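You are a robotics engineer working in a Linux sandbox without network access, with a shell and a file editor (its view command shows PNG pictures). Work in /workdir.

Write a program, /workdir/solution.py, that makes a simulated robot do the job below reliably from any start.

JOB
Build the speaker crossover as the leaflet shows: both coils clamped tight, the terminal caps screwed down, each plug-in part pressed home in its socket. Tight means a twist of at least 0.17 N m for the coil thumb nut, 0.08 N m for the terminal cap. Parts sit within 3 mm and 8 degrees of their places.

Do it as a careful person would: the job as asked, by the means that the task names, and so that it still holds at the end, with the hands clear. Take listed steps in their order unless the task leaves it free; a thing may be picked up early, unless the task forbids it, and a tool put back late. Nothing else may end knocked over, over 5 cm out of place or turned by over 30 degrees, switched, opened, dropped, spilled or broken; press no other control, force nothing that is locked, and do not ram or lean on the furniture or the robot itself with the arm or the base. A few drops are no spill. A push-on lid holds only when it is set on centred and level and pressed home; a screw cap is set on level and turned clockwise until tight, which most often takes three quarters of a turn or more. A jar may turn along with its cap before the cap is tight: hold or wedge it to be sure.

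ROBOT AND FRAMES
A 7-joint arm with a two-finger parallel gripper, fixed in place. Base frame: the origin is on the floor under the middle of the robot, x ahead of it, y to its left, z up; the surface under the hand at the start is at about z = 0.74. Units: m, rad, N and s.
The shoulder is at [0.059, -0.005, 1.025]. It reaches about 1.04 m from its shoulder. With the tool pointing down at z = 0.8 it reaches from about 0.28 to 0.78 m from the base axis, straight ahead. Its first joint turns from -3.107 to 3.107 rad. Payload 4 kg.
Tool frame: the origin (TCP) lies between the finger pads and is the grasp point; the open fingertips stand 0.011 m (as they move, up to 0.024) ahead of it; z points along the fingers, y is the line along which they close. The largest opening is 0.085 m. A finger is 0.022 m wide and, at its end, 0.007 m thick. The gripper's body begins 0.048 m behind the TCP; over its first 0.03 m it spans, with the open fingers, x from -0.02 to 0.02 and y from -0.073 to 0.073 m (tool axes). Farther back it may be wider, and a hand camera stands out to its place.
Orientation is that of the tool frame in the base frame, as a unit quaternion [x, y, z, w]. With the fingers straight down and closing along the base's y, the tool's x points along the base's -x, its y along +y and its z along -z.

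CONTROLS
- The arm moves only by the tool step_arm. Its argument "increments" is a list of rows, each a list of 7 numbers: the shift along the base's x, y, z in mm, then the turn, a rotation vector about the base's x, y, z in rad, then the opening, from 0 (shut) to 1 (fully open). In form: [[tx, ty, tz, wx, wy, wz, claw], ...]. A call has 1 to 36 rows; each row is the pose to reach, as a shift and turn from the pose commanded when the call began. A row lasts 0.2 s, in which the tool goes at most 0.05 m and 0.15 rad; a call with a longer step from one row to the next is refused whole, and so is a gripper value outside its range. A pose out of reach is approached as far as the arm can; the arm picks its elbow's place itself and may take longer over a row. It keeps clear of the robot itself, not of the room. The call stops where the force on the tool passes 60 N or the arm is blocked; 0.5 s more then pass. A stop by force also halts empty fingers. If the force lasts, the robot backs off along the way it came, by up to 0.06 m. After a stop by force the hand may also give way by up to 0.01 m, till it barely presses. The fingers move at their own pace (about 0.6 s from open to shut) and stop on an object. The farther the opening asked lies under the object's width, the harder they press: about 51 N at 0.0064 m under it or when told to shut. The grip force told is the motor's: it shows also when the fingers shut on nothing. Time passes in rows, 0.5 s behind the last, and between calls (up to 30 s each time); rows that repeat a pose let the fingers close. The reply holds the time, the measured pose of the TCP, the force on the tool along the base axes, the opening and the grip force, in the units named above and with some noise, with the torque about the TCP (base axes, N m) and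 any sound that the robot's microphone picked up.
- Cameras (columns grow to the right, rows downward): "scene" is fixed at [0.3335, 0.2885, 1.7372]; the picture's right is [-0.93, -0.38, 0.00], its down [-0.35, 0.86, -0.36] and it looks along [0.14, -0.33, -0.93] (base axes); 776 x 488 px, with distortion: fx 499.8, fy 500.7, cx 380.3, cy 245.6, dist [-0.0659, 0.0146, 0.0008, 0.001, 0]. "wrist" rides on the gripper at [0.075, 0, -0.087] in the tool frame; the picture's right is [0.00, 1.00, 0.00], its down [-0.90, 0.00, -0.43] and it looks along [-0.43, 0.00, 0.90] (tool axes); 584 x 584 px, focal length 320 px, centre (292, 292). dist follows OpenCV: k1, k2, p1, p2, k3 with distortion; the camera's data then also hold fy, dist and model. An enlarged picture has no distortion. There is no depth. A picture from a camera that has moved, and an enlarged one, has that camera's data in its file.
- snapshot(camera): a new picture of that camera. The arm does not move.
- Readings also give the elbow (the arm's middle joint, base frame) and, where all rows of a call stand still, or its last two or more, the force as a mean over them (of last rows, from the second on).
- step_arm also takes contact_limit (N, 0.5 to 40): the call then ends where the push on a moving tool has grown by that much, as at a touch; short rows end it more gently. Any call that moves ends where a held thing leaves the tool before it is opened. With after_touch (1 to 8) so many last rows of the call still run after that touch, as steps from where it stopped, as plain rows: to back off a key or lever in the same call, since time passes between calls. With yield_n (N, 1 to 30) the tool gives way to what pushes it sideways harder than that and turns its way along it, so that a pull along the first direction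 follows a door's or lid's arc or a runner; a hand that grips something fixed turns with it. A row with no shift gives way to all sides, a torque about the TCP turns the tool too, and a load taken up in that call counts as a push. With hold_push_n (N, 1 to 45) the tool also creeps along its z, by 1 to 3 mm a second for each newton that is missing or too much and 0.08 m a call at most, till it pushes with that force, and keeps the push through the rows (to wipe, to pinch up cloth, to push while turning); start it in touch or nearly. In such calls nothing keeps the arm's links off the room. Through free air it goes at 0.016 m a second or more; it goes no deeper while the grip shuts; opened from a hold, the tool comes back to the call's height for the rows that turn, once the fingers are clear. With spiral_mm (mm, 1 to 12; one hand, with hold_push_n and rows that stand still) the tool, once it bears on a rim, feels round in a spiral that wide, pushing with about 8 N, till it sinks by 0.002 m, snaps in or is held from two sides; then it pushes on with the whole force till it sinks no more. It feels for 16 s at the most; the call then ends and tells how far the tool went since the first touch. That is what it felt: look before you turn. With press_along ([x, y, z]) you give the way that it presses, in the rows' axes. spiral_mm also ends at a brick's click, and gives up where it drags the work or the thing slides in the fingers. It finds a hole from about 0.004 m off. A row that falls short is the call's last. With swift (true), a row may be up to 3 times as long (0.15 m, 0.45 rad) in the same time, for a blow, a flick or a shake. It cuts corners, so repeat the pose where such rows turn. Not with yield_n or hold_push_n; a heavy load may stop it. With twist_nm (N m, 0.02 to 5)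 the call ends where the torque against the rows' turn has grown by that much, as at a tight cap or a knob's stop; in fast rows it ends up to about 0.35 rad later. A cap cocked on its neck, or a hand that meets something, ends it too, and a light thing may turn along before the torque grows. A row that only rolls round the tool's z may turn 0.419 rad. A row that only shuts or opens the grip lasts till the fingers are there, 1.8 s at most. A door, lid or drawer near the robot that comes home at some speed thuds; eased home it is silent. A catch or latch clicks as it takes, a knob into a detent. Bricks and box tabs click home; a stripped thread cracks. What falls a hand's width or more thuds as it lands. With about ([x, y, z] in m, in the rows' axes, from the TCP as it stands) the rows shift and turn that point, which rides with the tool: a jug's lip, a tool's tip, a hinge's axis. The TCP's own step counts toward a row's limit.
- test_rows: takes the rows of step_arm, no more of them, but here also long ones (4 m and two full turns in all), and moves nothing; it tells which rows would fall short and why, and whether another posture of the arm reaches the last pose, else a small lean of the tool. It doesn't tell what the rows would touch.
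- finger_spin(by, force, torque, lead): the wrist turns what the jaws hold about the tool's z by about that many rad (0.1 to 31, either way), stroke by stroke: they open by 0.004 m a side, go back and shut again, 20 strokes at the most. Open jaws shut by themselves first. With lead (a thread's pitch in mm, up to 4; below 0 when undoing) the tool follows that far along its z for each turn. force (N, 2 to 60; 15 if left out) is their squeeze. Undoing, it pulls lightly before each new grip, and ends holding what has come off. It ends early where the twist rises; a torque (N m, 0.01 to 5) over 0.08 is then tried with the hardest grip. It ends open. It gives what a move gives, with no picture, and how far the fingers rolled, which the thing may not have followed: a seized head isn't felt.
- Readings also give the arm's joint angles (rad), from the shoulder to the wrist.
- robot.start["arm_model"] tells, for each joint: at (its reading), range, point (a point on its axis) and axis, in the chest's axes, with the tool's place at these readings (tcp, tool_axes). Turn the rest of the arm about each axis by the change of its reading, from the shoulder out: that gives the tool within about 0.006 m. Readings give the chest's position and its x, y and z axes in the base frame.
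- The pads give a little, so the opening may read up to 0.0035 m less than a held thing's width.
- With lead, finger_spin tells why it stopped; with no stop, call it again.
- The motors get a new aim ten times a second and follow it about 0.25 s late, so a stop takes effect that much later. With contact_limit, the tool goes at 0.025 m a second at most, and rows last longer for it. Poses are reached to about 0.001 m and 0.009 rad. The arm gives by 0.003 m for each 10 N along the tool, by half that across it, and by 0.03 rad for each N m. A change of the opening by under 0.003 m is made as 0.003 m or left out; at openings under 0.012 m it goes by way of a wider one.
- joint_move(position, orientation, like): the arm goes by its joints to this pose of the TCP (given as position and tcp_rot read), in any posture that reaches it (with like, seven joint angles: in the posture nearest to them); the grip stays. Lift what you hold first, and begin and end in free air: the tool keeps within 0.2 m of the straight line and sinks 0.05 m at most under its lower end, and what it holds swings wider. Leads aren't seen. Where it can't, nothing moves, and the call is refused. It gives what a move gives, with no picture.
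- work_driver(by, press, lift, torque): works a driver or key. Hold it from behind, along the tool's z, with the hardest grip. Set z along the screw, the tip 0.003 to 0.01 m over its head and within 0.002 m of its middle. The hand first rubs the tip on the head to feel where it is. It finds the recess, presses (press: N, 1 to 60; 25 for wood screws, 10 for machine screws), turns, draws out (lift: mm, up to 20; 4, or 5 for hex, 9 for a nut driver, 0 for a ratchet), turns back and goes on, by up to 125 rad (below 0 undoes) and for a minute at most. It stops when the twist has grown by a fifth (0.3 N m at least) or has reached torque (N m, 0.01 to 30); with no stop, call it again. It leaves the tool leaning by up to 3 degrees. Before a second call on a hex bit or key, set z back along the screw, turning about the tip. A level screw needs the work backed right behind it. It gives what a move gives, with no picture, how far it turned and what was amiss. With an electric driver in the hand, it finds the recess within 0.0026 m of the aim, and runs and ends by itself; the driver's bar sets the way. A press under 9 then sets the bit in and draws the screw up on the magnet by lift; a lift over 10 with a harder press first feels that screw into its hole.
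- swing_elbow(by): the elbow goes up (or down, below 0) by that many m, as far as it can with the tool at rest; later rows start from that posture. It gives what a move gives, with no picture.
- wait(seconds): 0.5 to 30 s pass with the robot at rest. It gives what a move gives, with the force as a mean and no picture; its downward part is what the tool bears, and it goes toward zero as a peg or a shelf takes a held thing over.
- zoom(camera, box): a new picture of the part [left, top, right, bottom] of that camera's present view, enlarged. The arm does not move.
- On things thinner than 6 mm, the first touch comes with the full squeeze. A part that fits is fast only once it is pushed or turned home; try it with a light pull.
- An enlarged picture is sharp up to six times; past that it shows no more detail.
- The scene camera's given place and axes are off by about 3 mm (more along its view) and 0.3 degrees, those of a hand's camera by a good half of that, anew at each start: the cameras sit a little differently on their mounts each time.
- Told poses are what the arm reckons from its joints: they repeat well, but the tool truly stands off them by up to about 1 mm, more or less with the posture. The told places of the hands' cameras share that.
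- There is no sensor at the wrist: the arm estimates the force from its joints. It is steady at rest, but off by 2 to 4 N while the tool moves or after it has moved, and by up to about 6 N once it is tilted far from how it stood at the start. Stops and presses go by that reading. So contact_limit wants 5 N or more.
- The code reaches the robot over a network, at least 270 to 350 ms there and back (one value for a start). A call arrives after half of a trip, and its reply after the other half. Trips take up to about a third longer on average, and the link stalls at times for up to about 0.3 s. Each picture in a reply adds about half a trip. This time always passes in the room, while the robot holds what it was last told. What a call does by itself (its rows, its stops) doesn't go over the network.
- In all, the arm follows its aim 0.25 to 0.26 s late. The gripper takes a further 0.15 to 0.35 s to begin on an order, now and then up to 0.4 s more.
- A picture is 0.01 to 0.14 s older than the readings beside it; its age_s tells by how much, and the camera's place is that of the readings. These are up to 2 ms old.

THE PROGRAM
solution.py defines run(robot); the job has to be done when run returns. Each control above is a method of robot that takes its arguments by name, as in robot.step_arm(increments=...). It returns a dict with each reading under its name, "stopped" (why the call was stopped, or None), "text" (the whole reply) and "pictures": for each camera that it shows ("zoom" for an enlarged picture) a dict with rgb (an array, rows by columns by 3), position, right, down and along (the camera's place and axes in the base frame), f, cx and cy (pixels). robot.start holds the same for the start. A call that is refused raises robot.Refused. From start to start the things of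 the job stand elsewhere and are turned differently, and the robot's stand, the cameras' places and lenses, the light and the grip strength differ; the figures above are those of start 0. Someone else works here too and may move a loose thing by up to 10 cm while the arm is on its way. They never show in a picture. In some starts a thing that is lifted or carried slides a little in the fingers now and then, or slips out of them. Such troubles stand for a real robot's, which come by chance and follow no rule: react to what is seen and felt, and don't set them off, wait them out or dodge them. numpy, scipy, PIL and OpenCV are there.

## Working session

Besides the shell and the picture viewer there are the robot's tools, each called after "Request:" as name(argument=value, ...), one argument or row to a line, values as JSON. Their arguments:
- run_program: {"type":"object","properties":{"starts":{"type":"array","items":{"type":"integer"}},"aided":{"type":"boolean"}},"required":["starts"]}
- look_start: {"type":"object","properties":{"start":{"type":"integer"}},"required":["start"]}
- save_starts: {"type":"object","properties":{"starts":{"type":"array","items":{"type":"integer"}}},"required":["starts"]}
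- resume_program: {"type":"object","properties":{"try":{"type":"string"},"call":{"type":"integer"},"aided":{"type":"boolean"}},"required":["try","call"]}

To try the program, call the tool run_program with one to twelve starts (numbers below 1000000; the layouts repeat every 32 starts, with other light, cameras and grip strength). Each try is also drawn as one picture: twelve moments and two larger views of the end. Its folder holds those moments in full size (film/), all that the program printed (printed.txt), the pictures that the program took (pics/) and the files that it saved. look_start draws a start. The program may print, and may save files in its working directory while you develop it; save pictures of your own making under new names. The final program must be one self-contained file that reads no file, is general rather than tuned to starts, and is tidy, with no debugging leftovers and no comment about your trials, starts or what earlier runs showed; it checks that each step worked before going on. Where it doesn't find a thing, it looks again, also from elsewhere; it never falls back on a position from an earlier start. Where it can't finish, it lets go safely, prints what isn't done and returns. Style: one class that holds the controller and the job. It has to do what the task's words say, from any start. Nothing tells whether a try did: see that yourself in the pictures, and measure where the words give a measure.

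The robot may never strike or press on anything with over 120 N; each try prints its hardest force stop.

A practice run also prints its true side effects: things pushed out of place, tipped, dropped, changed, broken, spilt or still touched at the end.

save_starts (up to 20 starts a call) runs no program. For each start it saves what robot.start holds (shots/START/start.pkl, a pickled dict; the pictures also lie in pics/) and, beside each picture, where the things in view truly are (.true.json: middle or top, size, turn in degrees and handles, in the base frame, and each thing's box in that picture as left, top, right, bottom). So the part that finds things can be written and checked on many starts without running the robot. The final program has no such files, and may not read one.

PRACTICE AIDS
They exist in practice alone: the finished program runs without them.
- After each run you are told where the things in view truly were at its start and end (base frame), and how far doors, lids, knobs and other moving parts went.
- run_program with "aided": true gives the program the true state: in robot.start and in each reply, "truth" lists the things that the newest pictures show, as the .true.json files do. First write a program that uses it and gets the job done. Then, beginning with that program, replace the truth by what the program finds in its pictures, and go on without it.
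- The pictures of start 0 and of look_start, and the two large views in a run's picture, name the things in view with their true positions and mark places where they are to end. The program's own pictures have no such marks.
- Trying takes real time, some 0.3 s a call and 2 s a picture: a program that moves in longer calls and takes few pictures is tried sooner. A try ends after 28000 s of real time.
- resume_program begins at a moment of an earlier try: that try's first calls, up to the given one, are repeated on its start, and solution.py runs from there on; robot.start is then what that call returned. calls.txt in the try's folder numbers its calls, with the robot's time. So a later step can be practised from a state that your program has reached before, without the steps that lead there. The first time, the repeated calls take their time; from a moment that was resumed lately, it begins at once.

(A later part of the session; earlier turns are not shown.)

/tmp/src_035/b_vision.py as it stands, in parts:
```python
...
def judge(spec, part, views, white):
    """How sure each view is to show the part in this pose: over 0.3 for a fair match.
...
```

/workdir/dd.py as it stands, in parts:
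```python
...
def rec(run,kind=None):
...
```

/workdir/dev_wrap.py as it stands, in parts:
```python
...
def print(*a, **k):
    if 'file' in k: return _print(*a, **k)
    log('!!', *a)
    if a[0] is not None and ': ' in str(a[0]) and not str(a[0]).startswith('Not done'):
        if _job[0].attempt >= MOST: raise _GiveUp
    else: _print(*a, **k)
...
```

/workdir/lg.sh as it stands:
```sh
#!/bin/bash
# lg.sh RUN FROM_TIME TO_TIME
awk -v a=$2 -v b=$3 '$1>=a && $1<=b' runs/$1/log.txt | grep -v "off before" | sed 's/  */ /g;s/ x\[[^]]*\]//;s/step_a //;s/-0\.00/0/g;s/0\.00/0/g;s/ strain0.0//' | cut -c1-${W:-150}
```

View /workdir/runs/035_start97/film.png

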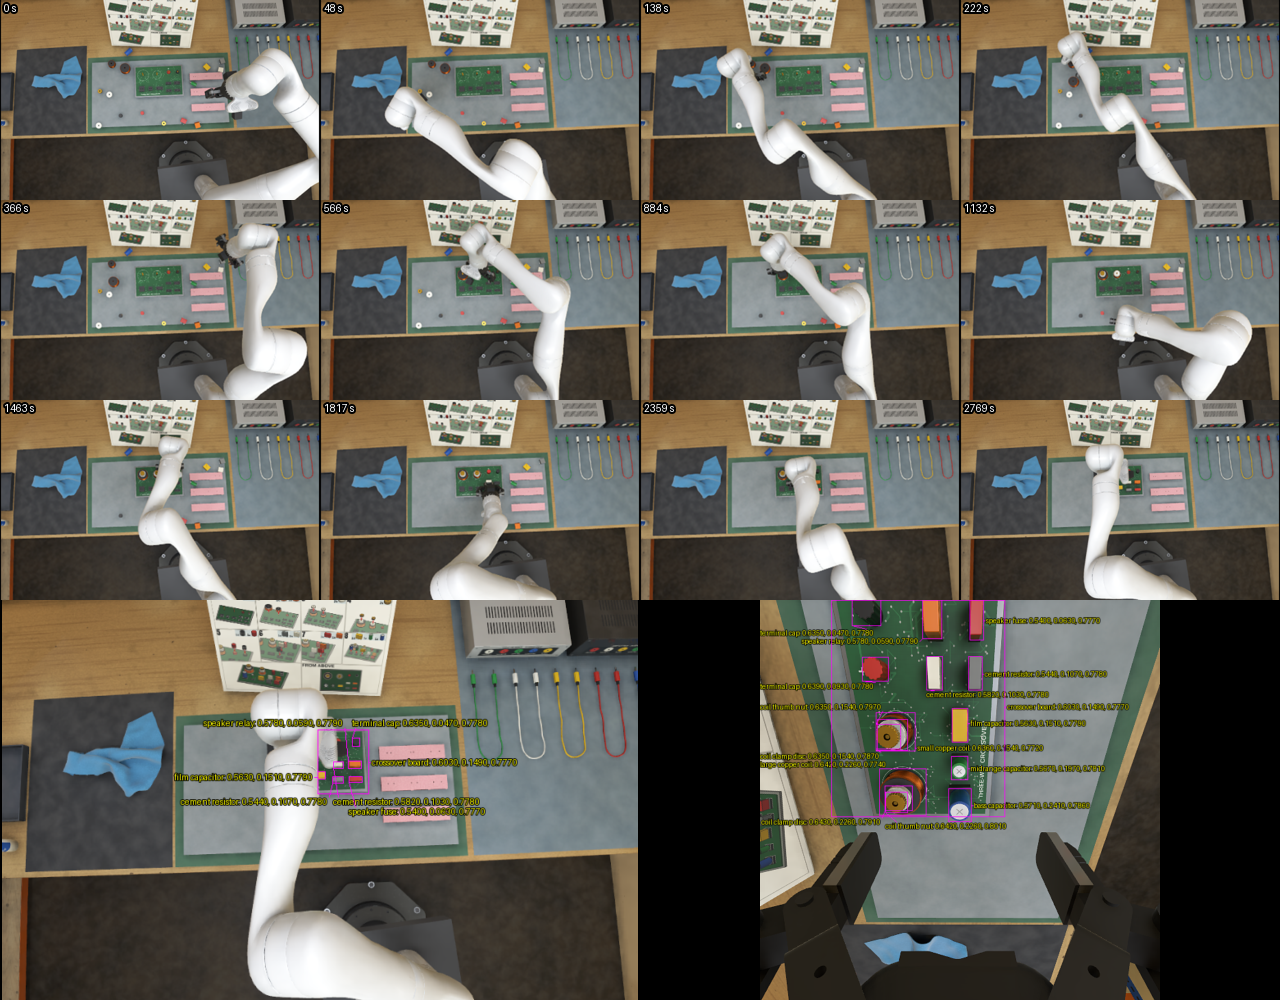

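```bash
cd /workdir && ./lg.sh 035_start97 100 420 | cut -c1-220 | grep -v short; echo; ./lg.sh 035_start97 2440 2720 | grep -v short
```

```text
 128.0 calibrated 15 [2.0 -1.4 0.0] -0.21
 137.8 seen [-172.9 73.4 22.1] z[0 0 1.00] large coi [0.16 0.49] flat err[1.1 0.5 0.1] tilt0
 137.8 !! large coil: it is not where it was seen
 137.8 #84 free_hand 
 141.6 #85 survey 
 185.6 found 0[-173 71] 1[-243 98] 2[-312 -217] 3[-257 -62] 4[16 -219] 5[-305 -42] 6[-91 -163] 7[-200 -172] 10[184 -233] 11[116 -209] 12[248 61] 13[17
 210.3 seen [-173.1 72.9 22.1] z[0 0 1.00] large coi [0.19 0.50] flat err[0.9 -0.1 0.1] tilt0
 210.3 grip [-173.1 72.9 33.2] z[0 0 -1.00] lean0 open14 direct=True strain0.8
 218.3 #133 10 [-172.8 73.0 33.2] F[1 -1 2] w66.0 g0 
 223.0 !! large coil: the fingers missed it
 223.0 #136 free_hand 
 225.5 #137 survey 
 271.4 found 0[-230 5] 1[-240 101] 2[-311 -214] 3[-255 -58] 4[-303 -39] 5[18 -219] 6[-88 -160] 7[-198 -169] 10[186 -234] 11[119 -209] 12[251 61] 13[18
 301.7 seen [-233.0 3.8 22.1] z[0 0 1.00] large coi [0.63 0.16] flat err[1.8 -1.9 0.1] tilt0
 301.7 !! large coil: it is not where it was seen
 301.7 #182 free_hand 
 305.1 #183 survey 
 331.8 #216 unwind 
 346.6 #218 joint_ [198.7 -74.0 219.7] F[2 1 1] w85.3 g0 
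 365.8 found 0[-234 3] 1[-242 100] 2[-257 -61] 3[-312 -217] 4[-305 -42] 5[15 -218] 6[-91 -163] 7[-200 -171] 10[184 -233] 11[115 -209] 12[248 62] 13[17
 398.6 calibrated 15 [-1.4 0.5 0.0] 0.21
 408.5 seen [-232.7 5.0 22.1] z[0 0 1.00] large coi [0.57 0.30] flat err[0.7 -1.0 0.1] tilt0
 408.5 grip [-232.7 5.0 33.2] z[0 0 -1.00] lean0 open14 direct=True strain0.4
 416.7 #257 10 [-232.6 5.0 32.5] F[2 1 1] w66.0 g0 
 419.8 #259 [-232.3 5.3 32.7] F[2 1 2] w52.4 g44 

2441.7 press 6.0:14 5.5:19 5.3:24 2.1:24 -1.8:23 SNAP
2441.7 IN True [-0.3 0.4 -1.9] lean30 head5
2453.3 #1054 7 [-43.9 -39.9 84.1] F[1 -0 3] w0.0 g32 row 18: TOUCH 
2453.3 proud -0.29
2460.0 press 2.1:21 SNAP
2469.0 #1061 7 [-43.9 -40.0 83.6] F[0 -0 2] w0.0 g31 row 19: TOUCH 
2469.0 proud -0.79
2470.8 #1062 install bass capacitor
2487.4 calibrated 12 [0.8 0.2 0.0] -0.04
2495.4 seen [-153.2 164.7 12.3] z[-0.75 -0.66 0] bass capa [0.45 0.41] flat err[2.6 -0.4 -0.8] tilt90
2495.4 grip [-150.1 158.5 31.7] z[-0.15 0.30 -0.94] lean20 open6 direct=False strain0.1
2503.4 #1083 10 [-150.5 159.3 32.0] F[1 0 3] w31.6 g0 
2506.9 #1085 [-150.3 158.7 32.0] F[1 -0 2] w24.4 g43 
2508.9 #1086 set_down 
2517.6 #1089 6 [-218.6 -51.4 41.2] F[0 -2 5] w24.4 g43 
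2527.4 seen [-217.8 -49.5 19.3] z[-0.26 -0.96 0.04] bass capa [0.58 0.58] flat err[3.1 -0.0 -2.0] tilt90
2527.4 grip [-220.0 -61.9 34.2] z[0.19 0.83 -0.53] lean58 open14 direct=True
2535.6 #1100 10 [-219.9 -61.8 34.2] F[2 -1 4] w38.8 g0 
2538.8 #1102 [-219.9 -61.9 34.4] F[1 -1 3] w24.8 g44 
2540.9 #1103 mount bass capacitor
2546.7 held F[0 0 0] d [0.3 -0.3 -1.9] rot [-0.0 0.0 0.0] err[-0.6 -1.6 -2.7] tilt2/0
2546.7 cross -1
2546.7 socket [0.2 -1.4 -0.8]
2554.4 pins 6.4:7
2563.2 pins 6.3:12
2563.2 IN False [-0.1 0.5 6.3] lean30 head166
2565.5 held F[0 -2 1] d [0.3 -0.2 -0.3] rot [-0.0 -0.1 1.9] err[-0.2 -1.4 -2.4] tilt2/0
2565.5 cross -1
2565.5 socket [0.3 -1.5 -1.0]
2573.3 pins 6.2:6
2582.1 pins 6.1:11
2582.1 IN False [0.1 0.2 6.1] lean31 head165
2584.3 held F[-0 -1 1] d [0.2 -0.2 0.2] rot [-0.1 -0.2 -0.0] err[-0.2 -1.3 -2.5] tilt2/0
2584.3 cross -1
2584.3 socket [0.2 -1.3 -0.8]
2592.1 pins 6.3:6
2601.0 pins 6.2:11
2601.0 IN False [0.2 -0.2 6.2] lean30 head166
2603.2 !! bass capacitor: it does not go on
2603.2 #1132 free_hand 
2605.0 held F[0 -1 -0] d [0.2 -0.1 0.5] rot [-0.1 -0.2 1.3] err[0.4 -1.8 -2.1] tilt2/0
2605.0 cross -1
2605.0 #1134 set_down 
2616.3 #1137 6 [-121.2 -163.6 35.5] F[2 -1 4] w24.8 g44 row 14: TOUCH 
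2633.5 seen [-110.8 -155.9 21.3] z[-0.71 -0.71 0] bass capa [0.59 0.19] flat err[2.3 -1.3 -0.8] tilt90
2633.5 grip [-118.3 -164.4 34.8] z[0.59 0.63 -0.50] lean60 open14 direct=True
2642.0 #1151 10 [-118.8 -164.6 34.5] F[3 0 3] w38.8 g0 
2645.3 #1153 [-118.8 -164.6 34.6] F[3 0 3] w24.4 g44 
2647.4 #1154 mount bass capacitor
2653.0 held F[0 -0 3] d [-0.1 -0.2 -2.2] rot [0.4 1.6 -1.5] err[1.0 -2.0 -2.4] tilt0/2
2653.0 cross -3
2653.0 socket [0.3 -1.4 -0.9]
2660.8 pins 6.4:5
2669.6 pins 5.0:8
2678.2 press 4.8:11 3.1:15 2.3:17 -1.8:15 SNAP
2678.2 IN True [-1.9 0.7 -1.6] lean30 head169
2690.2 #1174 7 [-88.3 -40.0 93.3] F[2 0 1] w0.0 g33 row 20: TOUCH 
2690.2 proud -1.09
2696.9 press 1.8:21 SNAP
2706.0 #1181 7 [-87.5 -39.3 93.2] F[1 -2 1] w0.0 g33 row 20: TOUCH 
2706.0 proud -1.19
2715.6 #1185 7 [47.8 -15.8 77.1] F[1 1 2] w0.0 g33 row 19: TOUCH 
2715.6 proud -1.29
```

```bash
cd /workdir && ./lg.sh 035_start101 305 430 | grep -v short; echo; ./lg.sh 035_start105 890 1020 | grep -v short; echo;  ./lg.sh 035_start96 1690 1790 | grep -v short; grep -B6 -A3 thud runs/035_start77/log.txt | cut -c1-200
```

```text
 309.3 #165 7 [-71.8 45.4 78.8] F[-0 -0 2] w0.0 g35 row 20: TOUCH 
 309.3 proud -0.60
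 311.1 #166 install small coil's disc
 322.3 seen [-16.9 -141.9 13.2] z[0 0 1.00] small coi [0.85 0.89] flat err[0.4 -0.1 0.2] tilt0
 322.3 grip [-16.9 -141.9 34.3] z[0 0 -1.00] lean0 open14 direct=True
 330.8 #178 10 [-17.1 -141.9 34.4] F[-1 -2 1] w44.0 g0 
 335.6 !! small coil's disc: the fingers missed it
 335.6 #181 free_hand 
 338.1 #182 survey 
 384.2 found 3[64 -119] 4[-305 -152] 5[-155 -48] 6[38 -186] 7[-144 -216] 10[325 -19] 11[186 -242] 12[284 -25] 13[144 131] 14[283 72] 9[177 -206] 8[-14
 408.5 seen [64.6 -119.0 13.2] z[0 0 1.00] small coi [0.84 0.86] flat err[0.2 -0.5 0.2] tilt0
 408.5 grip [64.6 -119.0 34.3] z[0 0 -1.00] lean0 open14 direct=True
 417.0 #230 10 [64.4 -118.5 34.0] F[-0 -1 0] w44.0 g0 
 420.1 #232 [64.4 -118.3 34.3] F[-0 -1 0] w29.5 g47 
 422.2 #233 mount small coil's disc
 425.4 held F[-0 0 -0] d [-0.2 -0.0 -0.1] rot [-0.0 -0.0 0.0] err[0.8 -0.8 0.1] tilt0/0

 898.4 #301 7 [-8.1 48.1 85.9] F[1 -1 0] w0.0 g36 row 20: TOUCH 
 898.4 proud -1.46
 900.2 #302 install red terminal cap
 910.9 seen [-155.2 -32.5 18.1] z[0 0 1.00] red termi [0.51 0.54] flat err[1.0 0.5 0.1] tilt0
 910.9 grip [-155.2 -32.5 37.1] z[0 0 -1.00] lean0 open14 direct=True
 918.5 #314 10 [-155.7 -32.4 36.9] F[-0 0 0] w31.6 g0 
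 923.3 !! red terminal cap: the fingers missed it
 923.3 #317 free_hand 
 925.7 #318 survey 
 969.2 found 6[-170 27] 7[-180 -218] 10[210 -202] 11[368 -75] 12[304 60] 13[229 -31] 14[182 81] 9[266 -189] 8[-118 -190] missing []
 988.1 seen [-169.9 26.7 18.1] z[0 0 1.00] red termi [0.53 0.51] flat err[0.8 0.4 0.1] tilt0
 988.1 grip [-169.9 26.7 37.1] z[0 0 -1.00] lean0 open14 direct=True strain0.4
 995.2 #366 10 [-169.5 26.8 36.5] F[-0 -1 2] w32.5 g0 
 998.2 #368 [-169.6 26.9 36.9] F[-0 -1 1] w17.9 g45 
1000.2 #369 mount red terminal cap
1003.8 held F[0 -2 0] d [0.1 0.3 -0.3] rot [0.0 0.0 -0.0] err[1.3 0.3 -0.2] tilt0/0
1010.6 #375 8 [52.0 41.5 65.2] F[1 0 0] w17.9 g45 
1013.9 #376 8 [51.7 42.0 60.0] F[-1 -0 1] w17.9 g45 row 11: TOUCH 
1013.9 IN True [-0.2 0.3 3.1] lean0 head14

1698.8 #621 6 [55.8 -146.4 38.8] F[-1 0 1] w17.6 g48 row 13: TOUCH 
1710.2 seen [70.7 -153.8 17.8] z[-0.87 0.50 0] midrange [0.49 0.52] flat err[0.4 0.7 -0.2] tilt90
1710.2 grip [54.4 -142.7 33.7] z[0.73 -0.47 -0.50] lean60 open14 direct=True
1721.8 #632 10 [54.9 -141.1 39.3] F[1 1 1] w32.1 g0 row 9: TOUCH 
1721.8 !! midrange capacitor: the fingers met something
1721.8 #632 free_hand 
1735.2 seen [71.0 -154.2 17.8] z[-0.87 0.50 0] midrange [0.54 0.44] flat err[0.8 0.3 -0.2] tilt90
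1735.2 grip [71.8 -152.7 37.7] z[-0.04 -0.07 -1.00] lean5 open14 direct=False
1742.5 #645 10 [71.8 -152.6 37.0] F[-0 -0 1] w32.3 g0 
1745.8 #647 [71.8 -152.4 37.1] F[-0 -0 1] w17.6 g50 
1747.9 #648 set_down 
1756.4 #651 6 [70.4 -153.9 37.2] F[-1 -0 2] w17.6 g50 row 14: TOUCH 
1766.5 seen [70.4 -153.4 17.8] z[-1.00 -0.01 0] midrange [0.58 0.43] flat err[1.2 0.2 -0.2] tilt90
1766.5 grip [52.5 -152.8 32.7] z[0.87 -0.02 -0.50] lean60 open14 direct=True
1775.3 #662 10 [52.7 -153.1 33.1] F[0 1 2] w32.3 g0 
1778.4 #664 [52.5 -153.0 33.2] F[0 1 2] w17.6 g49 
1780.5 #665 mount midrange capacitor
1786.1 held F[-1 0 0] d [0.0 -0.3 -0.8] rot [-1.4 0.7 -5.2] err[1.3 -0.6 -1.8] tilt0/2
1786.1 cross 4
1786.1 socket [0.3 0.3 -0.5]
1627.9 #589 install fuse
1639.1   seen [193.6 -104.5 13.8] z[-0.31 0.95 0.03] x[-0.95 -0.31 -0.00] fuse [0.43 0.69] flat err[0.4 -0.1 -0.4] tilt88
1639.1   grip [193.8 -105.2 34.9] z[-0.01 0.03 -1.00] x[0.31 -0.95 -0.03] lean2 open14 direct=False strain0.0
1647.6    #601 step_a 10 [193.7 -105.0 34.9] F[0 3 0] w44.0 g0  
1650.7    #603 step_a [193.7 -104.9 35.1] F[1 3 1] w29.9 g51  
1652.8 #604 set_down 
1657.2    #606 step_a [69.9 -153.6 68.3] F[-1 1 0] w18.0 g0 row 11: the held thing left the tool {'heard': 'thud'}
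1657.2 !! fuse: stopped in row 11: the held thing left the tool; the commanded pose is now the measured one
1657.2 #606 free_hand 
1659.2 #607 survey 
```

```bash
cd /workdir && for r in runs/035_* runs/034_*; do grep -B1 "not where it was seen" $r/log.txt | grep "seen \[" | sed "s/^/${r##*t} /" | sed 's/ x\[[^]]*\]//' | cut -c1-170; done; cat dd.py; grep -n "^def " src/b_vision.py
```

```text
78 1372.7   seen [149.7 -150.1 21.4] z[-0.19 0.01 0.98] relay [0.00 0.00]  err[46.3 -30.9 2.5] tilt90
97  137.8   seen [-172.9 73.4 22.1] z[-0.00 -0.00 1.00] large coi [0.16 0.49] flat err[1.1 0.5 0.1] tilt0
97  301.7   seen [-233.0 3.8 22.1] z[0.00 0.00 1.00] large coi [0.63 0.16] flat err[1.8 -1.9 0.1] tilt0
97  669.7   seen [-313.6 -215.6 13.2] z[0.00 -0.00 1.00] small coi [0.86 0.17] flat err[0.9 -0.6 0.1] tilt0
97 1698.4   seen [322.9 47.6 14.5] z[-0.22 -0.98 -0.00] white res [0.01 0.73] flat err[1.1 -1.1 0.4] tilt90
98  195.9   seen [-286.6 102.8 20.1] z[-0.00 0.00 1.00] small coi [0.14 0.54] flat err[-1.9 -0.5 0.1] tilt0
98  556.8   seen [-219.1 -25.0 13.2] z[0.00 -0.00 1.00] small coi [0.17 0.80] flat err[-1.6 -0.6 0.1] tilt0
35 1143.2   seen [242.8 -133.4 34.9] z[-0.21 -0.09 0.97] white res [0.00 0.00]  err[-26.3 -33.2 17.0] tilt90
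72  241.7   seen [-337.5 53.4 24.2] z[-0.88 0.00 0.48] large coi [0.00 -0.00]  err[-53.7 83.3 11.2] tilt0
74 1731.1   seen [-1.3 128.2 12.3] z[1.00 0.00 0.00] bass capa [0.00 0.00] flat err[60.4 -37.2 0.3] tilt90
77 1280.5   seen [114.0 -135.8 27.6] z[-0.21 0.34 0.92] white res [0.00 0.01]  err[-46.8 43.8 9.0] tilt90
"""offline access to a dev run's data.pkl"""
import sys,glob,pickle,time,re
import numpy as np,cv2
exec(''.join(open(f'/workdir/src/{f}.py').read() for f in ('a_base','b_vision','c_plan','d_arm','e_job')))
import devdata as _d
save,mosaic,overlay=_d.save,_d.mosaic,_d.overlay
np.set_printoptions(precision=1,suppress=True,linewidth=200)
SPEC={s.name:s for s in KIT}
def rec(run,kind=None):
    d=pickle.load(open(f'/workdir/runs/{run}/data.pkl','rb'))['data']
    out=[]
    for r in d:
        if kind in (None,r['kind']):
            r['views']=[View(cv2.imdecode(v[0],1),v[1],v[2]) for v in r['views']];r['run']=run
            if 'spec' in r: r['spec']=SPEC[r['spec']]
            out.append(r)
    return out
10:def outline(spec):
64:def likeness(tone, colour):
70:def edges(tone, sigma):
81:def evidence(view, spec, middle, white, in_hand=False):
106:def agreement(spec, poses, views, scale, facing=None):
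148:def hull(spec):
157:def floating(spec, poses):
166:def jiggled(poses, axes, spread, random):
176:def climb(spec, poses, views, penalty, axes=np.eye(3), freedom=np.ones(6), flips=True):
204:def body_tones(spec, part, views, white):
210:def brightness(spec, part, views, white):
214:def filling(spec, part, views, white):
219:def judge(spec, part, views, white):
229:def fit_loose(spec, middle, views, white):
256:def fit_held(spec, expected, hand, view, white):
275:def find_cross(spec, part, view):
290:def find_socket(spec, view, white):
305:def laid_flat(spec, part):
329:def kinds_of(specs):
334:def spot_parts(view, specs, white):
376:def find_parts(views, wanted, white, trust):
418:def find_white(views):
425:def find_leaflet(views, white):
```

```bash
cd /workdir && cat src/b_vision.py
```

```text
# ---------------------------------------------------------------- fitting parts to pictures
# A part's own frame lies in the middle of its body, z up as it is to stand, its pins along x.

Outline = namedtuple('Outline', 'points tangents normals sides radii weights pins marks')


@cache
def outline(spec):
    """Samples along a part's edges. An edge's normal is the sum of its two faces' normals; a cylinder's flanks
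    are its axis, set off by the radius to one side as the camera sees it."""
    half, rows, up = np.array(spec.size) / 2, [], np.array([0, 0, 1.0])

    def line(start, end, count, normal, side, radius, weight=1.0, pin=False):
        way = np.subtract(end, start)
        length = np.linalg.norm(way)
        for share in (np.arange(count) + 0.5) / count:
            rows.append((start + way * share, way / length, normal, side, radius, weight * length / count, pin, pin))

    def circle(radius, z, count, outward, upward, rounding=0.0, weight=1.0):
        for angle in np.arange(count) * 2 * np.pi / count:
            radial = np.array([np.cos(angle), np.sin(angle), 0])
            rows.append(((radius - rounding) * radial + (z - upward * rounding) * up, np.cross(up, radial),
                         outward * radial + upward * up, 0, rounding, weight * 2 * np.pi * radius / count,
                         False, not outward * upward))

    if spec.round:
        radius = half[0] - {'coil': 0.6, 'nut': 0.3, 'cap': 0.2}.get(spec.kind, 0.1)
        rounding = 1.2 if spec.kind == 'plug' else 0.7
        bottom = -half[2] + (NUT_COLLAR[1] if spec.kind == 'nut' else 0)
        circle(radius, half[2] - (2 if spec.kind == 'coil' else 0), 24, 1, 1, rounding)
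        circle(half[0] if spec.kind == 'coil' else radius, bottom, 24, 1, -1, rounding)
        for side in (-1, 1):
            line((bottom + 1) * up, (half[2] - 1) * up, int(half[2] / 2) + 1, 0 * up, side, radius)
        for end in {'plug': (), 'cap': (-1,)}.get(spec.kind, (-1, 1)):
            circle(3.4, end * half[2], 10, 0, 0.99 * end, weight=2.5)
        if spec.kind == 'coil':
            circle(half[0] - 2, half[2], 16, 0, 0.99)
            circle(radius, 2 - half[2], 24, 0.99, 0)
        if spec.kind == 'nut':
            circle(NUT_COLLAR[0] - 0.7, -half[2], 16, 0, -0.99, weight=1.5)
    else:
        boxes = [(half, 0)]
        if spec.name == 'fuse':
            overhang, height = FUSE_LIP
            boxes = [(half - (overhang, overhang, height / 2), -height / 2),
                     (np.append(half[:2], height / 2), half[2] - height / 2)]
        axes = [np.roll(np.eye(3), step, 0) for step in range(3)]
        for (corner, level), (along, first, second) in product(boxes, axes):
            for normal in (first + second, first - second, second - first, -first - second):
                middle, reach = normal * (corner - 0.7) + level * up, along * (corner - 0.7)
                if normal[2] * level >= 0:
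                    line(middle - reach, middle + reach, int(reach.sum() / 2.5) + 1, normal, 0, 0.7)
    for x in (-spec.pitch / 2, spec.pitch / 2) if spec.pitch else ():
        tip = np.array([x, 0, -half[2] - PIN_LENGTH])
        for side in (-1, 1):
            line(tip + up, tip + (PIN_LENGTH - 0.5) * up, 4, 0 * up, side, 0.9, 1.4, True)
            for radial in side * np.eye(3)[:2]:
                line(tip + 0.3 * radial, tip + up + radial, 1, 0 * up, 0, 0, 2, True)
    return Outline(*(np.array(column, np.float32) for column in zip(*rows)))


def likeness(tone, colour):
    """How well each pixel has this colour, from 0 to 1."""
    return np.max([np.clip(np.minimum(tone - low, high - tone) / soft * 0.5 + 0.5, 0, 1).prod(-1)
                   for low, high, soft in np.array(COLOURS[colour], np.float32)], 0)


def edges(tone, sigma):
    """Sharp edges as (cos, sin) of twice their normal's angle, of length 1 where they stand out clearly."""
    smooth = blur(tone * np.float32([0.5, 0.5, 1]), sigma)
    across, down = cv2.Sobel(smooth, -1, 1, 0), cv2.Sobel(smooth, -1, 0, 1)
    field = np.dstack([(across ** 2 - down ** 2).sum(2), 2 * (across * down).sum(2)])
    power = np.linalg.norm(field, axis=2) + 1e-12
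    slope = np.sqrt(power)
    around, noise = blur(slope, 2.5 * sigma), np.median(slope)
    return field * (np.maximum(slope - around, 0) / (around + 3 * noise) / power)[..., None]


def evidence(view, spec, middle, white, in_hand=False):
    """The view cut down to the part's surroundings, with maps of edges and of colour steps at three scales.
    A part in the hand is seen more finely, but its colour is lost in the hand's shadow."""
    right = np.cross(view.matrix[2, :3], view.matrix[1, :3])
    here, beside = project(view, [middle, middle + right / np.linalg.norm(right)])
    scale, reach = np.linalg.norm(beside - here), 0.6 * max(spec.size) + 26
    zoom = min((7.0 if in_hand else 4.0) / scale, 1.0)
    size = int(2 * reach * scale * zoom)
    warp = np.array([[zoom, 0, size / 2 - zoom * here[0]], [0, zoom, size / 2 - zoom * here[1]], [0, 0, 1]])
    per_mm = scale * zoom
    rgb = blur(view.rgb.astype(np.float32), 0.4 / zoom)
    rgb = cv2.warpAffine(rgb, warp[:2], (size, size), borderMode=cv2.BORDER_REPLICATE)
    tone = tones(rgb, white)
    edge, colour = edges(tone, 0.8), likeness(blur(tone, 0.8), spec.colour) * (not in_hand)
    maps = []
    for millimetres in (2.0, 0.7, 0.4 if spec.kind in ('nut', 'cap') else 0.25):
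        sigma = max(millimetres * per_mm, 0.7)
        soft = blur(colour, sigma + 0.1 * per_mm)
        step = np.dstack([cv2.Sobel(soft, -1, 1, 0), cv2.Sobel(soft, -1, 0, 1)]) * (sigma + 0.1 * per_mm) * 0.31
        spread = blur(edge, sigma) * np.hypot(sigma, 0.8) * 1.3
        spread /= np.maximum(np.linalg.norm(spread, axis=2, keepdims=True), 1)
        maps.append(np.dstack([spread, step]).astype(np.float32))
    return View(maps, warp @ view.matrix, view.eye)


def agreement(spec, poses, views, scale, facing=None):
    """For each pose, how well the part's edges and colour agree with the views: about 1 for a clear match.
    With `facing`, an angle in the picture, only that side of the outline counts."""
    model = outline(spec)
    rotations, total = poses[:, :3, :3].astype(np.float32), 0
    body = 1 - model.pins
    for view in views:
        eye = np.einsum('nji,nj->ni', rotations, view.eye - poses[:, :3, 3]).astype(np.float32)
        rays = model.points.T - eye[:, :, None]
        (tx, ty, tz), (rx, ry, rz) = model.tangents.T, rays.transpose(1, 0, 2)
        across = np.stack([ty * rz - tz * ry, tz * rx - tx * rz, tx * ry - ty * rx], 1)
        span = np.sqrt((across ** 2).sum(1))
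        across /= span[:, None] + 1e-6
        side = np.clip(model.sides + (across * model.normals.T).sum(1), -1, 1)
        lens = (view.matrix[:, :3] @ rotations).astype(np.float32)
        pixels = lens @ (rays + across * (side * model.radii)[:, None])
        pixels = (pixels[:, :2] / pixels[:, 2:]).transpose(0, 2, 1)
        nx, ny = (inv(view.matrix[:, :3]).T[:2].astype(np.float32) @ rotations @ across).transpose(1, 0, 2)
        length = np.hypot(nx, ny) + 1e-12
        nx, ny = nx / length, ny / length
        seen = sample(view.rgb[scale], np.ascontiguousarray(pixels))
        edge = seen[..., 0] * (nx * nx - ny * ny) + seen[..., 1] * 2 * nx * ny
        step = -side * (seen[..., 2] * nx + seen[..., 3] * ny)
        weights = model.weights * span / np.linalg.norm(eye, axis=1, keepdims=True)
        if facing is not None:
            weights *= ramp(side * (nx * np.cos(facing) + ny * np.sin(facing)), 0.3, 1)
        rim = (np.abs(side) >= 1) * body
        inner = (1 - rim) * body * np.clip(-(rays * model.normals.T).sum(1) / 40, 0, 1)
        if spec.pitch:
            share = np.clip((model.points[:, 2] + spec.size[2] / 2) / np.minimum(rz, -1e-3), 0, 1)
            x, y = model.points[:, 0] - share * rx, -share * ry
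            if spec.round:
                covered = np.hypot(x, y) < spec.size[0] / 2
            else:
                covered = (np.abs(x) < spec.size[0] / 2) & (np.abs(y) < spec.size[1] / 2)
            inner += 2 * model.pins * ((eye[:, 2:] < -spec.size[2] / 2) | ~covered)
        matches = rim * (edge + step) + 0.5 * inner * (edge - 0.15 * model.marks)
        total += (weights * matches).sum(1) / (weights * rim).sum(1) / 2
    return total / len(views)


@cache
def hull(spec):
    """Points on a part's body, and its pins' tips."""
    model = outline(spec)
    body = (model.points + model.normals * model.radii[:, None] * 0.8)[model.pins == 0]
    if spec.round:
        body = np.vstack([body] + [body[:24] * (1, 1, share) for share in (-0.5, 0, 0.5)])
    return body, foot_of(spec) + [(-spec.pitch / 2, 0, 0), (spec.pitch / 2, 0, 0)]


def floating(spec, poses):
    """For each pose, how far the part hangs over the ground; pins may stick in it."""
    gaps = []
    for points in hull(spec):
        x, y, z = (poses[:, :3, :3] @ points.T + poses[:, :3, 3:]).transpose(1, 0, 2)
        gaps.append((z - ground(x, y)).min(1))
    return np.minimum(gaps[0], np.maximum(gaps[1], 0))


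def jiggled(poses, axes, spread, random):
    """The poses, each shifted and turned about its middle by chance; `spread` is in mm and degrees along `axes`."""
    steps = random.normal(size=(len(poses), 6)) * spread * random.uniform(0.2, 1.3, (len(poses), 1))
    steps *= random.random(steps.shape) < 0.6
    poses = poses.copy()
    poses[:, :3, 3] += steps[:, :3] @ axes.T
    poses[:, :3, :3] = Rotation.from_rotvec(np.radians(steps[:, 3:]) @ axes.T).as_matrix() @ poses[:, :3, :3]
    return poses


def climb(spec, poses, views, penalty, axes=np.eye(3), freedom=np.ones(6), flips=True):
    """The best pose near any of these, with its score: many climbers on coarse maps, ever fewer on finer ones."""
    random = np.random.default_rng(0)
    spread = np.array([1, 1, 1, 4, 4, 4]) * freedom
    for scale, keep, rounds, stride in ((0, 120, 3, 3.0), (0, 40, 3, 1.8), (1, 20, 4, 1.2), (1, 6, 4, 0.7),
                                        (2, 2, 4, 0.4), (2, 1, 4, 0.2)):
        def rate(some):
            return agreement(spec, some, views, scale) - penalty(some)

        scores = rate(poses)
        order = np.argsort(-scores)[:keep]
        poses, scores = poses[order], scores[order]
        brood = min(600 // len(poses), 120)
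        for _ in range(rounds):
            young = jiggled(np.repeat(poses, brood, 0), axes, spread * stride, random)
            count = len(young)
            if spec.round and spec.pitch:
                young = young @ spins('z', random.normal(size=count) * 40 * stride * (random.random(count) < 0.4))
            if flips and scale == 1:
                quarters = random.integers(4, size=count) * (random.random(count) < 0.3)
                young = young @ spins('y', quarters * (180 if spec.round else 90))
            rated = rate(young).reshape(-1, brood)
            best = young.reshape(-1, brood, 4, 4)[np.arange(len(poses)), rated.argmax(1)]
            better = rated.max(1) > scores
            poses[better], scores[better] = best[better], rated.max(1)[better]
    return scores[0], poses[0]


def body_tones(spec, part, views, white):
    """The tones that the views show well inside the part's outline."""
    points = carry(part, hull(spec)[0] * np.reshape([0.4, 0.6, 0.8], (3, 1, 1)))
    return np.vstack([tones(sample(blur(view.rgb, 1.0), project(view, points)), white) for view in views])


def brightness(spec, part, views, white):
    return np.median(body_tones(spec, part, views, white)[..., 2])


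def filling(spec, part, views, white):
    """How much of the part has its colour, in the view with the least glare."""
    return max(likeness(body_tones(spec, part, [view], white), spec.colour).mean() for view in views)


def judge(spec, part, views, white):
    """How sure each view is to show the part in this pose: over 0.3 for a fair match.
    An outline that lacks one side in all views is rather the corner of something larger."""
    maps = [evidence(view, spec, part[:3, 3], white) for view in views]
    scores = np.array([agreement(spec, part[None], [one], 2)[0] for one in maps])
    sides = [[agreement(spec, part[None], [one], 0, angle)[0] for angle in np.arange(8) * np.pi / 4] for one in maps]
    closed = np.sort(sides)[:, 1].max()
    return scores * ramp(filling(spec, part, views, white), 0.1, 0.6) * ramp(closed, 0, 0.2)


def fit_loose(spec, middle, views, white):
    """The pose of a part that lies, stands or leans somewhere near this point."""
    random, count = np.random.default_rng(0), 3000
    usual, rare = (90, [0, 180]) if spec.kind == 'plug' else (0, [90, 90, 180])
    resting = np.where(random.random(count) < 0.7, usual, random.choice(rare, count))
    poses = spins('z', random.uniform(0, 360, count)) @ spins('x', resting)
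    poses = poses @ spins('z', random.uniform(0, 360, count) * (spec.round | (random.random(count) < 0.1)))
    poses = jiggled(poses, np.eye(3), np.outer(random.random(count) < 0.4, (0, 0, 0, 30, 30, 0)), random)
    poses[:, :2, 3] = middle[:2] + random.normal(size=(count, 2)) * 4
    poses[:, 2, 3] = -50
    poses[:, 2, 3] -= floating(spec, poses) - random.uniform(0, 10, count) * (random.random(count) < 0.15)

    def penalty(some):
        return 0.15 * ramp(np.abs(floating(spec, some)), 1, 12) + 0.04 * (some[:, 2, 2] < -0.6)

    maps = [evidence(view, spec, middle, white) for view in views]
    score, part = climb(spec, poses, maps, penalty)
    if spec.kind == 'disc' and part[2, 2] < 0:
        part = part @ turn('x', 180)
    if (flat := laid_flat(spec, part)) is not None:
        slid = jiggled(np.repeat(flat[None], 30, 0), np.eye(3), (1, 1, 0, 0, 0, 2), random)
        flat_score, flat = climb(spec, slid, maps, penalty, freedom=np.array([1, 1, 0, 0, 0, 1]), flips=False)
        if flat_score > 0.7 * score:
            return flat
    return part


def fit_held(spec, expected, hand, view, white):
    """The pose of a part between the pads, where it may have slid and tipped from the expected one.
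    One view tells little of depth, so a level shift along the line of sight counts as unlikely."""
    random, freedom = np.random.default_rng(0), np.array([1, 0.2, 1, 0, 1, 0])
    poses = np.repeat(expected[None], 1500, 0)
    poses[1:] = jiggled(poses[1:], hand[:3, :3], freedom * (4, 2, 4, 5, 12, 5), random)
    sight = (expected[:3, 3] - view.eye) * (1, 1, 0) / np.linalg.norm(expected[:3, 3] - view.eye)

    def penalty(some):
        slid = some[:, :3, 3] - expected[:3, 3]
        tipped = np.degrees(np.linalg.norm(some[:, :3, 2] - expected[:3, 2], axis=1))
        spun = 1 - some[:, :3, 0] @ expected[:3, 0]
        return (0.1 * np.hypot(slid @ sight, 0.7) + 0.25 * spun
                - 0.04 * np.exp(-(slid ** 2).sum(1) / 4) - 0.03 * np.exp(-tipped / 2))

    maps = [evidence(view, spec, expected[:3, 3], white, in_hand=True)]
    return climb(spec, poses, maps, penalty, hand[:3, :3], freedom, flips=False)[1]


def find_cross(spec, part, view):
    """How many degrees a round capacitor is turned from this pose, by the cross on its top, which lies at
    45 degrees to its pins; 0 if unclear."""
    step, turns = 0.2, np.arange(-30, 31)
    face = np.dstack(np.mgrid[-50:51, -50:51, 0:1])[..., [1, 0, 2]] * step + (0, 0, spec.size[2] / 2)
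    light = blur(tones(sample(view.rgb, project(view, carry(part, face))))[..., 2], 1.0)
    middles = np.mgrid[30:71, 30:71].reshape(2, -1, 1).transpose(1, 2, 0)
    rays = np.exp(1j * np.radians(np.add.outer(turns, range(0, 360, 45))))
    spots = np.outer(rays, np.linspace(0.09, 0.18, 6) * spec.size[0] / step).ravel()
    seen = sample(light, middles + np.stack([spots.real, spots.imag], 1)).reshape(len(middles), len(turns), 8, -1)
    darker = seen[:, :, 0::2].mean(3).min(2)[..., None, None] - seen[:, :, 1::2]
    scores = (np.sign(darker) * np.sqrt(np.abs(darker))).mean((2, 3)).max(0)
    return turns[scores.argmax()] * (scores.max() > 0.15)


def find_socket(spec, view, white):
    """How far the socket's funnels are seen from their reckoned places, across the line of sight; 0 if unclear."""
    angles = np.arange(32) * np.pi / 16
    ring = FUNNEL_RADIUS * np.stack([np.cos(angles), np.sin(angles), 0 * angles], 1)
    rims = np.array([ring + spec.place + (side * spec.pitch / 2, 0, 0) for side in (-1, 1)])
    across = np.cross(spec.place - view.eye, (0, 0, 1))
    axes = np.array([axis / np.linalg.norm(axis) for axis in (across, np.cross(across, spec.place - view.eye))])
    shifts = np.mgrid[-1.5:1.5:31j, -1.5:1.5:31j].reshape(2, -1).T @ axes
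    maps = evidence(view, spec, np.array(spec.place), white, in_hand=True)
    dx, dy = (project(maps, np.roll(rims, 1, 1)) - project(maps, np.roll(rims, -1, 1))).reshape(-1, 2).T
    seen = sample(maps.rgb[2], project(maps, shifts[:, None] + rims.reshape(-1, 3)))
    scores = ((seen[..., 0] * (dy * dy - dx * dx) - seen[..., 1] * 2 * dx * dy) / (dx * dx + dy * dy)).mean(1)
    return shifts[scores.argmax()] * (scores.max() > 0.2)


def laid_flat(spec, part):
    """The pose set exactly level on the ground, if the part rests in its usual way on one level; else None."""
    down = -part[2, :3]
    usual = np.array([0, 0, -1.0]) if not spec.pitch else down * (spec.round, 1, 0)
    if spec.name == 'fuse':
        usual[2] = -FUSE_LIP[0] / (spec.size[2] - FUSE_LIP[1])
    usual = usual / max(np.linalg.norm(usual), 1e-9)
    if down @ usual < np.cos(np.radians(7 if spec.pitch else 10)):
        return None
    flat = part @ pose(rotvec=np.cross(usual, down))
    body, pins = hull(spec)
    x, y, z = carry(flat, np.vstack([body * 0.88, pins * (0.9 if spec.pitch else 0)])).T
    level = ground(*flat[:2, 3])
    height = level + (body @ usual).max() + 0.15
    if (ground(x, y) > np.maximum(level, z + 1)).any() or abs(flat[2, 3] - height) > 3.5:
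        return None
    return placed(flat, (*flat[:2, 3], height))


# ---------------------------------------------------------------- searching the table

Sighting = namedtuple('Sighting', 'score spec part light')


def kinds_of(specs):
    """One of each set of parts that look the same."""
    return list({(spec.size, spec.colour): spec for spec in specs}.values())


def spot_parts(view, specs, white):
    """For each spec, the places in this view where a closed outline of its size holds its colour: (score, x, y, z)."""
    corners = unproject(view, [(0, 0), (0, 584), (584, 0), (584, 584)], 16)[:, :2]
    low, high = np.maximum(corners.min(0), (-470, -275)), np.minimum(corners.max(0), (470, 330))
    xs, ys = np.arange(low[0], high[0]), np.arange(low[1], high[1])
    if min(len(xs), len(ys)) < 30:
        return [[] for _ in specs]
    rgb = top_view(view._replace(rgb=blur(view.rgb, 0.7)), xs, ys, 16)
    valid = cv2.erode((rgb.sum(2) > 0).astype(np.float32), np.ones((7, 7)))
    tone = tones(rgb, white)
    edge = edges(tone, 0.8) * valid[..., None]
    angles = np.arange(16) * np.pi / 8
    facing = [blur(edge @ np.float32([np.cos(2 * angle), np.sin(2 * angle)]), 0.8) for angle in angles[:8]]
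    facing = [np.pad(cv2.dilate(ramp(strength, 0, 0.15), np.ones((2, 2))), 45) for strength in facing] * 2
    tone, valid = blur(tone, 0.8)[::2, ::2], valid[::2, ::2]

    def outlined(angle, strength, radius):
        row, column = 45 + round(radius * np.sin(angle)), 45 + round(radius * np.cos(angle))
        return strength[row:row + len(ys):2, column:column + len(xs):2]

    def mean_between(image, inner, outer):
        radii = np.hypot(*np.mgrid[-48:49:2, -48:49:2])
        kernel = ((radii >= inner) & (radii <= outer)).astype(np.float32)
        return cv2.filter2D(image, -1, kernel / kernel.sum())

    def raised(x, y):
        return unproject(view, project(view, (x, y, 16)), 31 if inside(BOARD, x, y) else 16)

    found = []
    for spec in specs:
        inner, outer = min(spec.size[0], max(spec.size[1:])) / 2, np.linalg.norm(spec.size) / 2
        sizes = np.arange(inner - 3, outer + 1, 2)
        closed = np.mean([np.max([outlined(angle, strength, radius) for radius in sizes], 0)
                          for angle, strength in zip(angles, facing)], 0)
        colour = likeness(tone, spec.colour) * valid
        within, beyond = mean_between(colour, 0, inner - 1), mean_between(colour, inner + 5, outer + 6)
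        score = blur(closed ** 2 * (0.15 + within) * (1 - 0.7 * beyond), 0.8)
        peaks = np.argwhere((score == cv2.dilate(score, np.ones((11, 11)))) & (score > 0.15))
        found.append([(score[row, column], *raised(xs[2 * column], ys[2 * row])) for row, column in peaks])
    return found


def find_parts(views, wanted, white, trust):
    """The poses of the wanted parts, by spec; each thing on the table counts as one part only.
    `trust` weighs a sighting of a spec at a point."""
    kinds = kinds_of(wanted)
    spots = [sum(lists, []) for lists in zip(*(spot_parts(view, kinds, white) for view in views))]
    sightings = []
    for spec, found in zip(kinds, spots):
        tried = []
        for score, *point in sorted(found, reverse=True):
            point = np.array(point)
            if score < 0.25 or len(tried) > 12:
                break
            near = [view for view in views if np.abs(project(view, point) - 292).max() < 292 - max(spec.size)]
            if near and trust(spec, point) and all(np.linalg.norm(point - other) > 14 for other in tried):
                tried.append(point)
                near = sorted(near, key=lambda view: np.linalg.norm(view.eye - point))[:3]
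                part = fit_loose(spec, point, near, white)
                score = (np.sqrt(score) * judge(spec, part, near, white).mean() - 0.1) * trust(spec, part[:3, 3])
                sightings.append(Sighting(score, spec, part, brightness(spec, part, near, white)))
    things = []
    for sighting in sorted(sightings, key=lambda sighting: -sighting.score):
        same = [thing for thing in things if distance(body_of(thing[0].spec, thing[0].part), sighting.part[:3, 3]) < 3]
        if same:
            same[0].append(sighting)
        elif sighting.score > 0:
            things.append([sighting])

    def fitting(spec, thing):
        return next((sighting for sighting in thing if sighting.spec.size == spec.size
                     and (sighting.spec.colour == spec.colour or spec.kind == 'plug')), Sighting(0, spec, None, 0))

    table = [[fitting(spec, thing) for thing in things] for spec in wanted]
    scores = np.reshape([[max(sighting.score, 0) for sighting in row] for row in table], (len(wanted), -1))
    chosen = {wanted[row]: table[row][column] for row, column in zip(*linear_sum_assignment(scores, maximize=True))
              if scores[row, column] > 0}
    if WHITE_RESISTOR in wanted:
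        shades = [GREY_RESISTOR, WHITE_RESISTOR]
        resistors = sorted((chosen.pop(spec) for spec in shades if spec in chosen), key=lambda one: one.light)
        chosen.update(zip(shades[1:] if len(resistors) == 1 and resistors[0].light > WHITENESS else shades, resistors))
    return {spec: sighting.part for spec, sighting in chosen.items()}


def find_white(views):
    """The tones of the grey mat, against which all colours are told."""
    xs, ys = np.arange(-340.0, -130, 4), np.arange(-215.0, 100, 4)
    pixels = np.vstack([top_view(view, xs, ys, MAT_TOP).reshape(-1, 3) for view in views])
    return np.median(tones(pixels[pixels.sum(1) > 0]), 0)


def find_leaflet(views, white):
    """The pose of the middle of the leaflet's front edge, by where the white paper meets the table."""
    xs, ys = np.arange(-480.0, 480, 2), np.arange(60.0, 400, 2)
    paper, count = 0, 0
    for view in views:
        rgb = top_view(view, xs, ys, 0)
        valid = rgb.sum(2) > 0
        red, blue, light = np.moveaxis(tones(rgb, white), -1, 0)
        paper, count = paper + valid * (red - blue < 0.35) * ramp(light, -0.35, -0.1) * (red > -0.1), count + valid
    paper = np.where(count > 0, paper / np.maximum(count, 1), 0.3).astype(np.float32)
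    paper[inside(BORDER, *np.meshgrid(xs, ys))] = 0
    template = np.zeros((17, 231), np.float32)
    template[:8, 10:-10], template[8:], template[8:, 10:-10] = -1, -1, 1
    options = []
    for yaw in np.arange(-25, 25.1, 1):
        warp = cv2.getRotationMatrix2D((len(xs) / 2, len(ys) / 3), yaw, 1)
        turned = cv2.warpAffine(paper, warp, paper.shape[::-1])
        response = cv2.filter2D(turned, -1, template, borderType=cv2.BORDER_CONSTANT)
        _, best, _, pixel = cv2.minMaxLoc(response)
        column, row = cv2.invertAffineTransform(warp) @ (*pixel, 1)
        options.append((best / (9 * 211), xs[0] + 2 * column, ys[0] + 2 * row - 1, yaw))
    score, x, y, yaw = max(options)
    return score, shift(x, y) @ turn('z', yaw)
```

```bash
cd /workdir && cat > /tmp/lo.py <<'E'
from dd import *
ims=[]
for run in ('035_start97','035_start98'):
    for r in rec(run,'loose'):
        s=judge(r['spec'],r['T'],r['views'],r['white'])
        if s.min()<0.2:
            print(run,r['spec'].name,s.round(2).tolist())
            for v in r['views']: ims.append(cv2.resize(v.rgb,(300,300)))
while len(ims)%4: ims.append(ims[0]*0)
m=np.vstack([np.hstack(ims[i:i+4]) for i in range(0,len(ims),4)])
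cv2.imwrite('pics/a.png',m[...,::-1])
E
OMP_NUM_THREADS=1 PYTHONPATH=. python /tmp/lo.py
```

```text
Traceback (most recent call last):
  File "/tmp/lo.py", line 1, in <module>
    from dd import *
  File "/workdir/dd.py", line 3, in <module>
    import numpy as np,cv2
ModuleNotFoundError: No module named 'cv2'
```

View /workdir/pics/a.png

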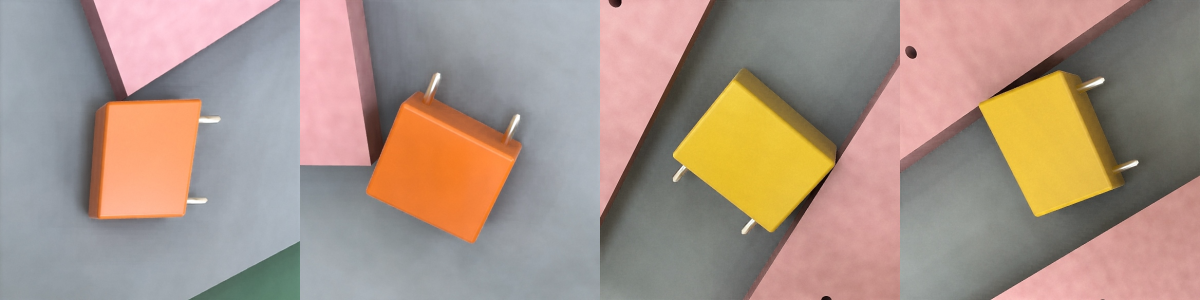

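```bash
cd /workdir && sed -i '1i import sys; sys.path.insert(0,"/workdir")' /tmp/lo.py && OMP_NUM_THREADS=1 python /tmp/lo.py
```

```text
035_start97 large coil [0.15000000596046448, 0.46000000834465027]
035_start97 large coil [0.18000000715255737, 0.49000000953674316]
035_start97 large coil [0.6100000143051147, 0.15000000596046448]
035_start97 small coil [0.20000000298023224, 0.47999998927116394]
035_start97 small coil's disc [0.8500000238418579, 0.17000000178813934]
035_start97 white resistor [0.009999999776482582, 0.7200000286102295]
035_start97 bass capacitor [0.5600000023841858, 0.18000000715255737]
035_start98 small coil [0.11999999731779099, 0.5199999809265137]
035_start98 small coil [0.1599999964237213, 0.5400000214576721]
035_start98 small coil [0.17000000178813934, 0.5]
035_start98 small coil's disc [0.17000000178813934, 0.7900000214576721]
```

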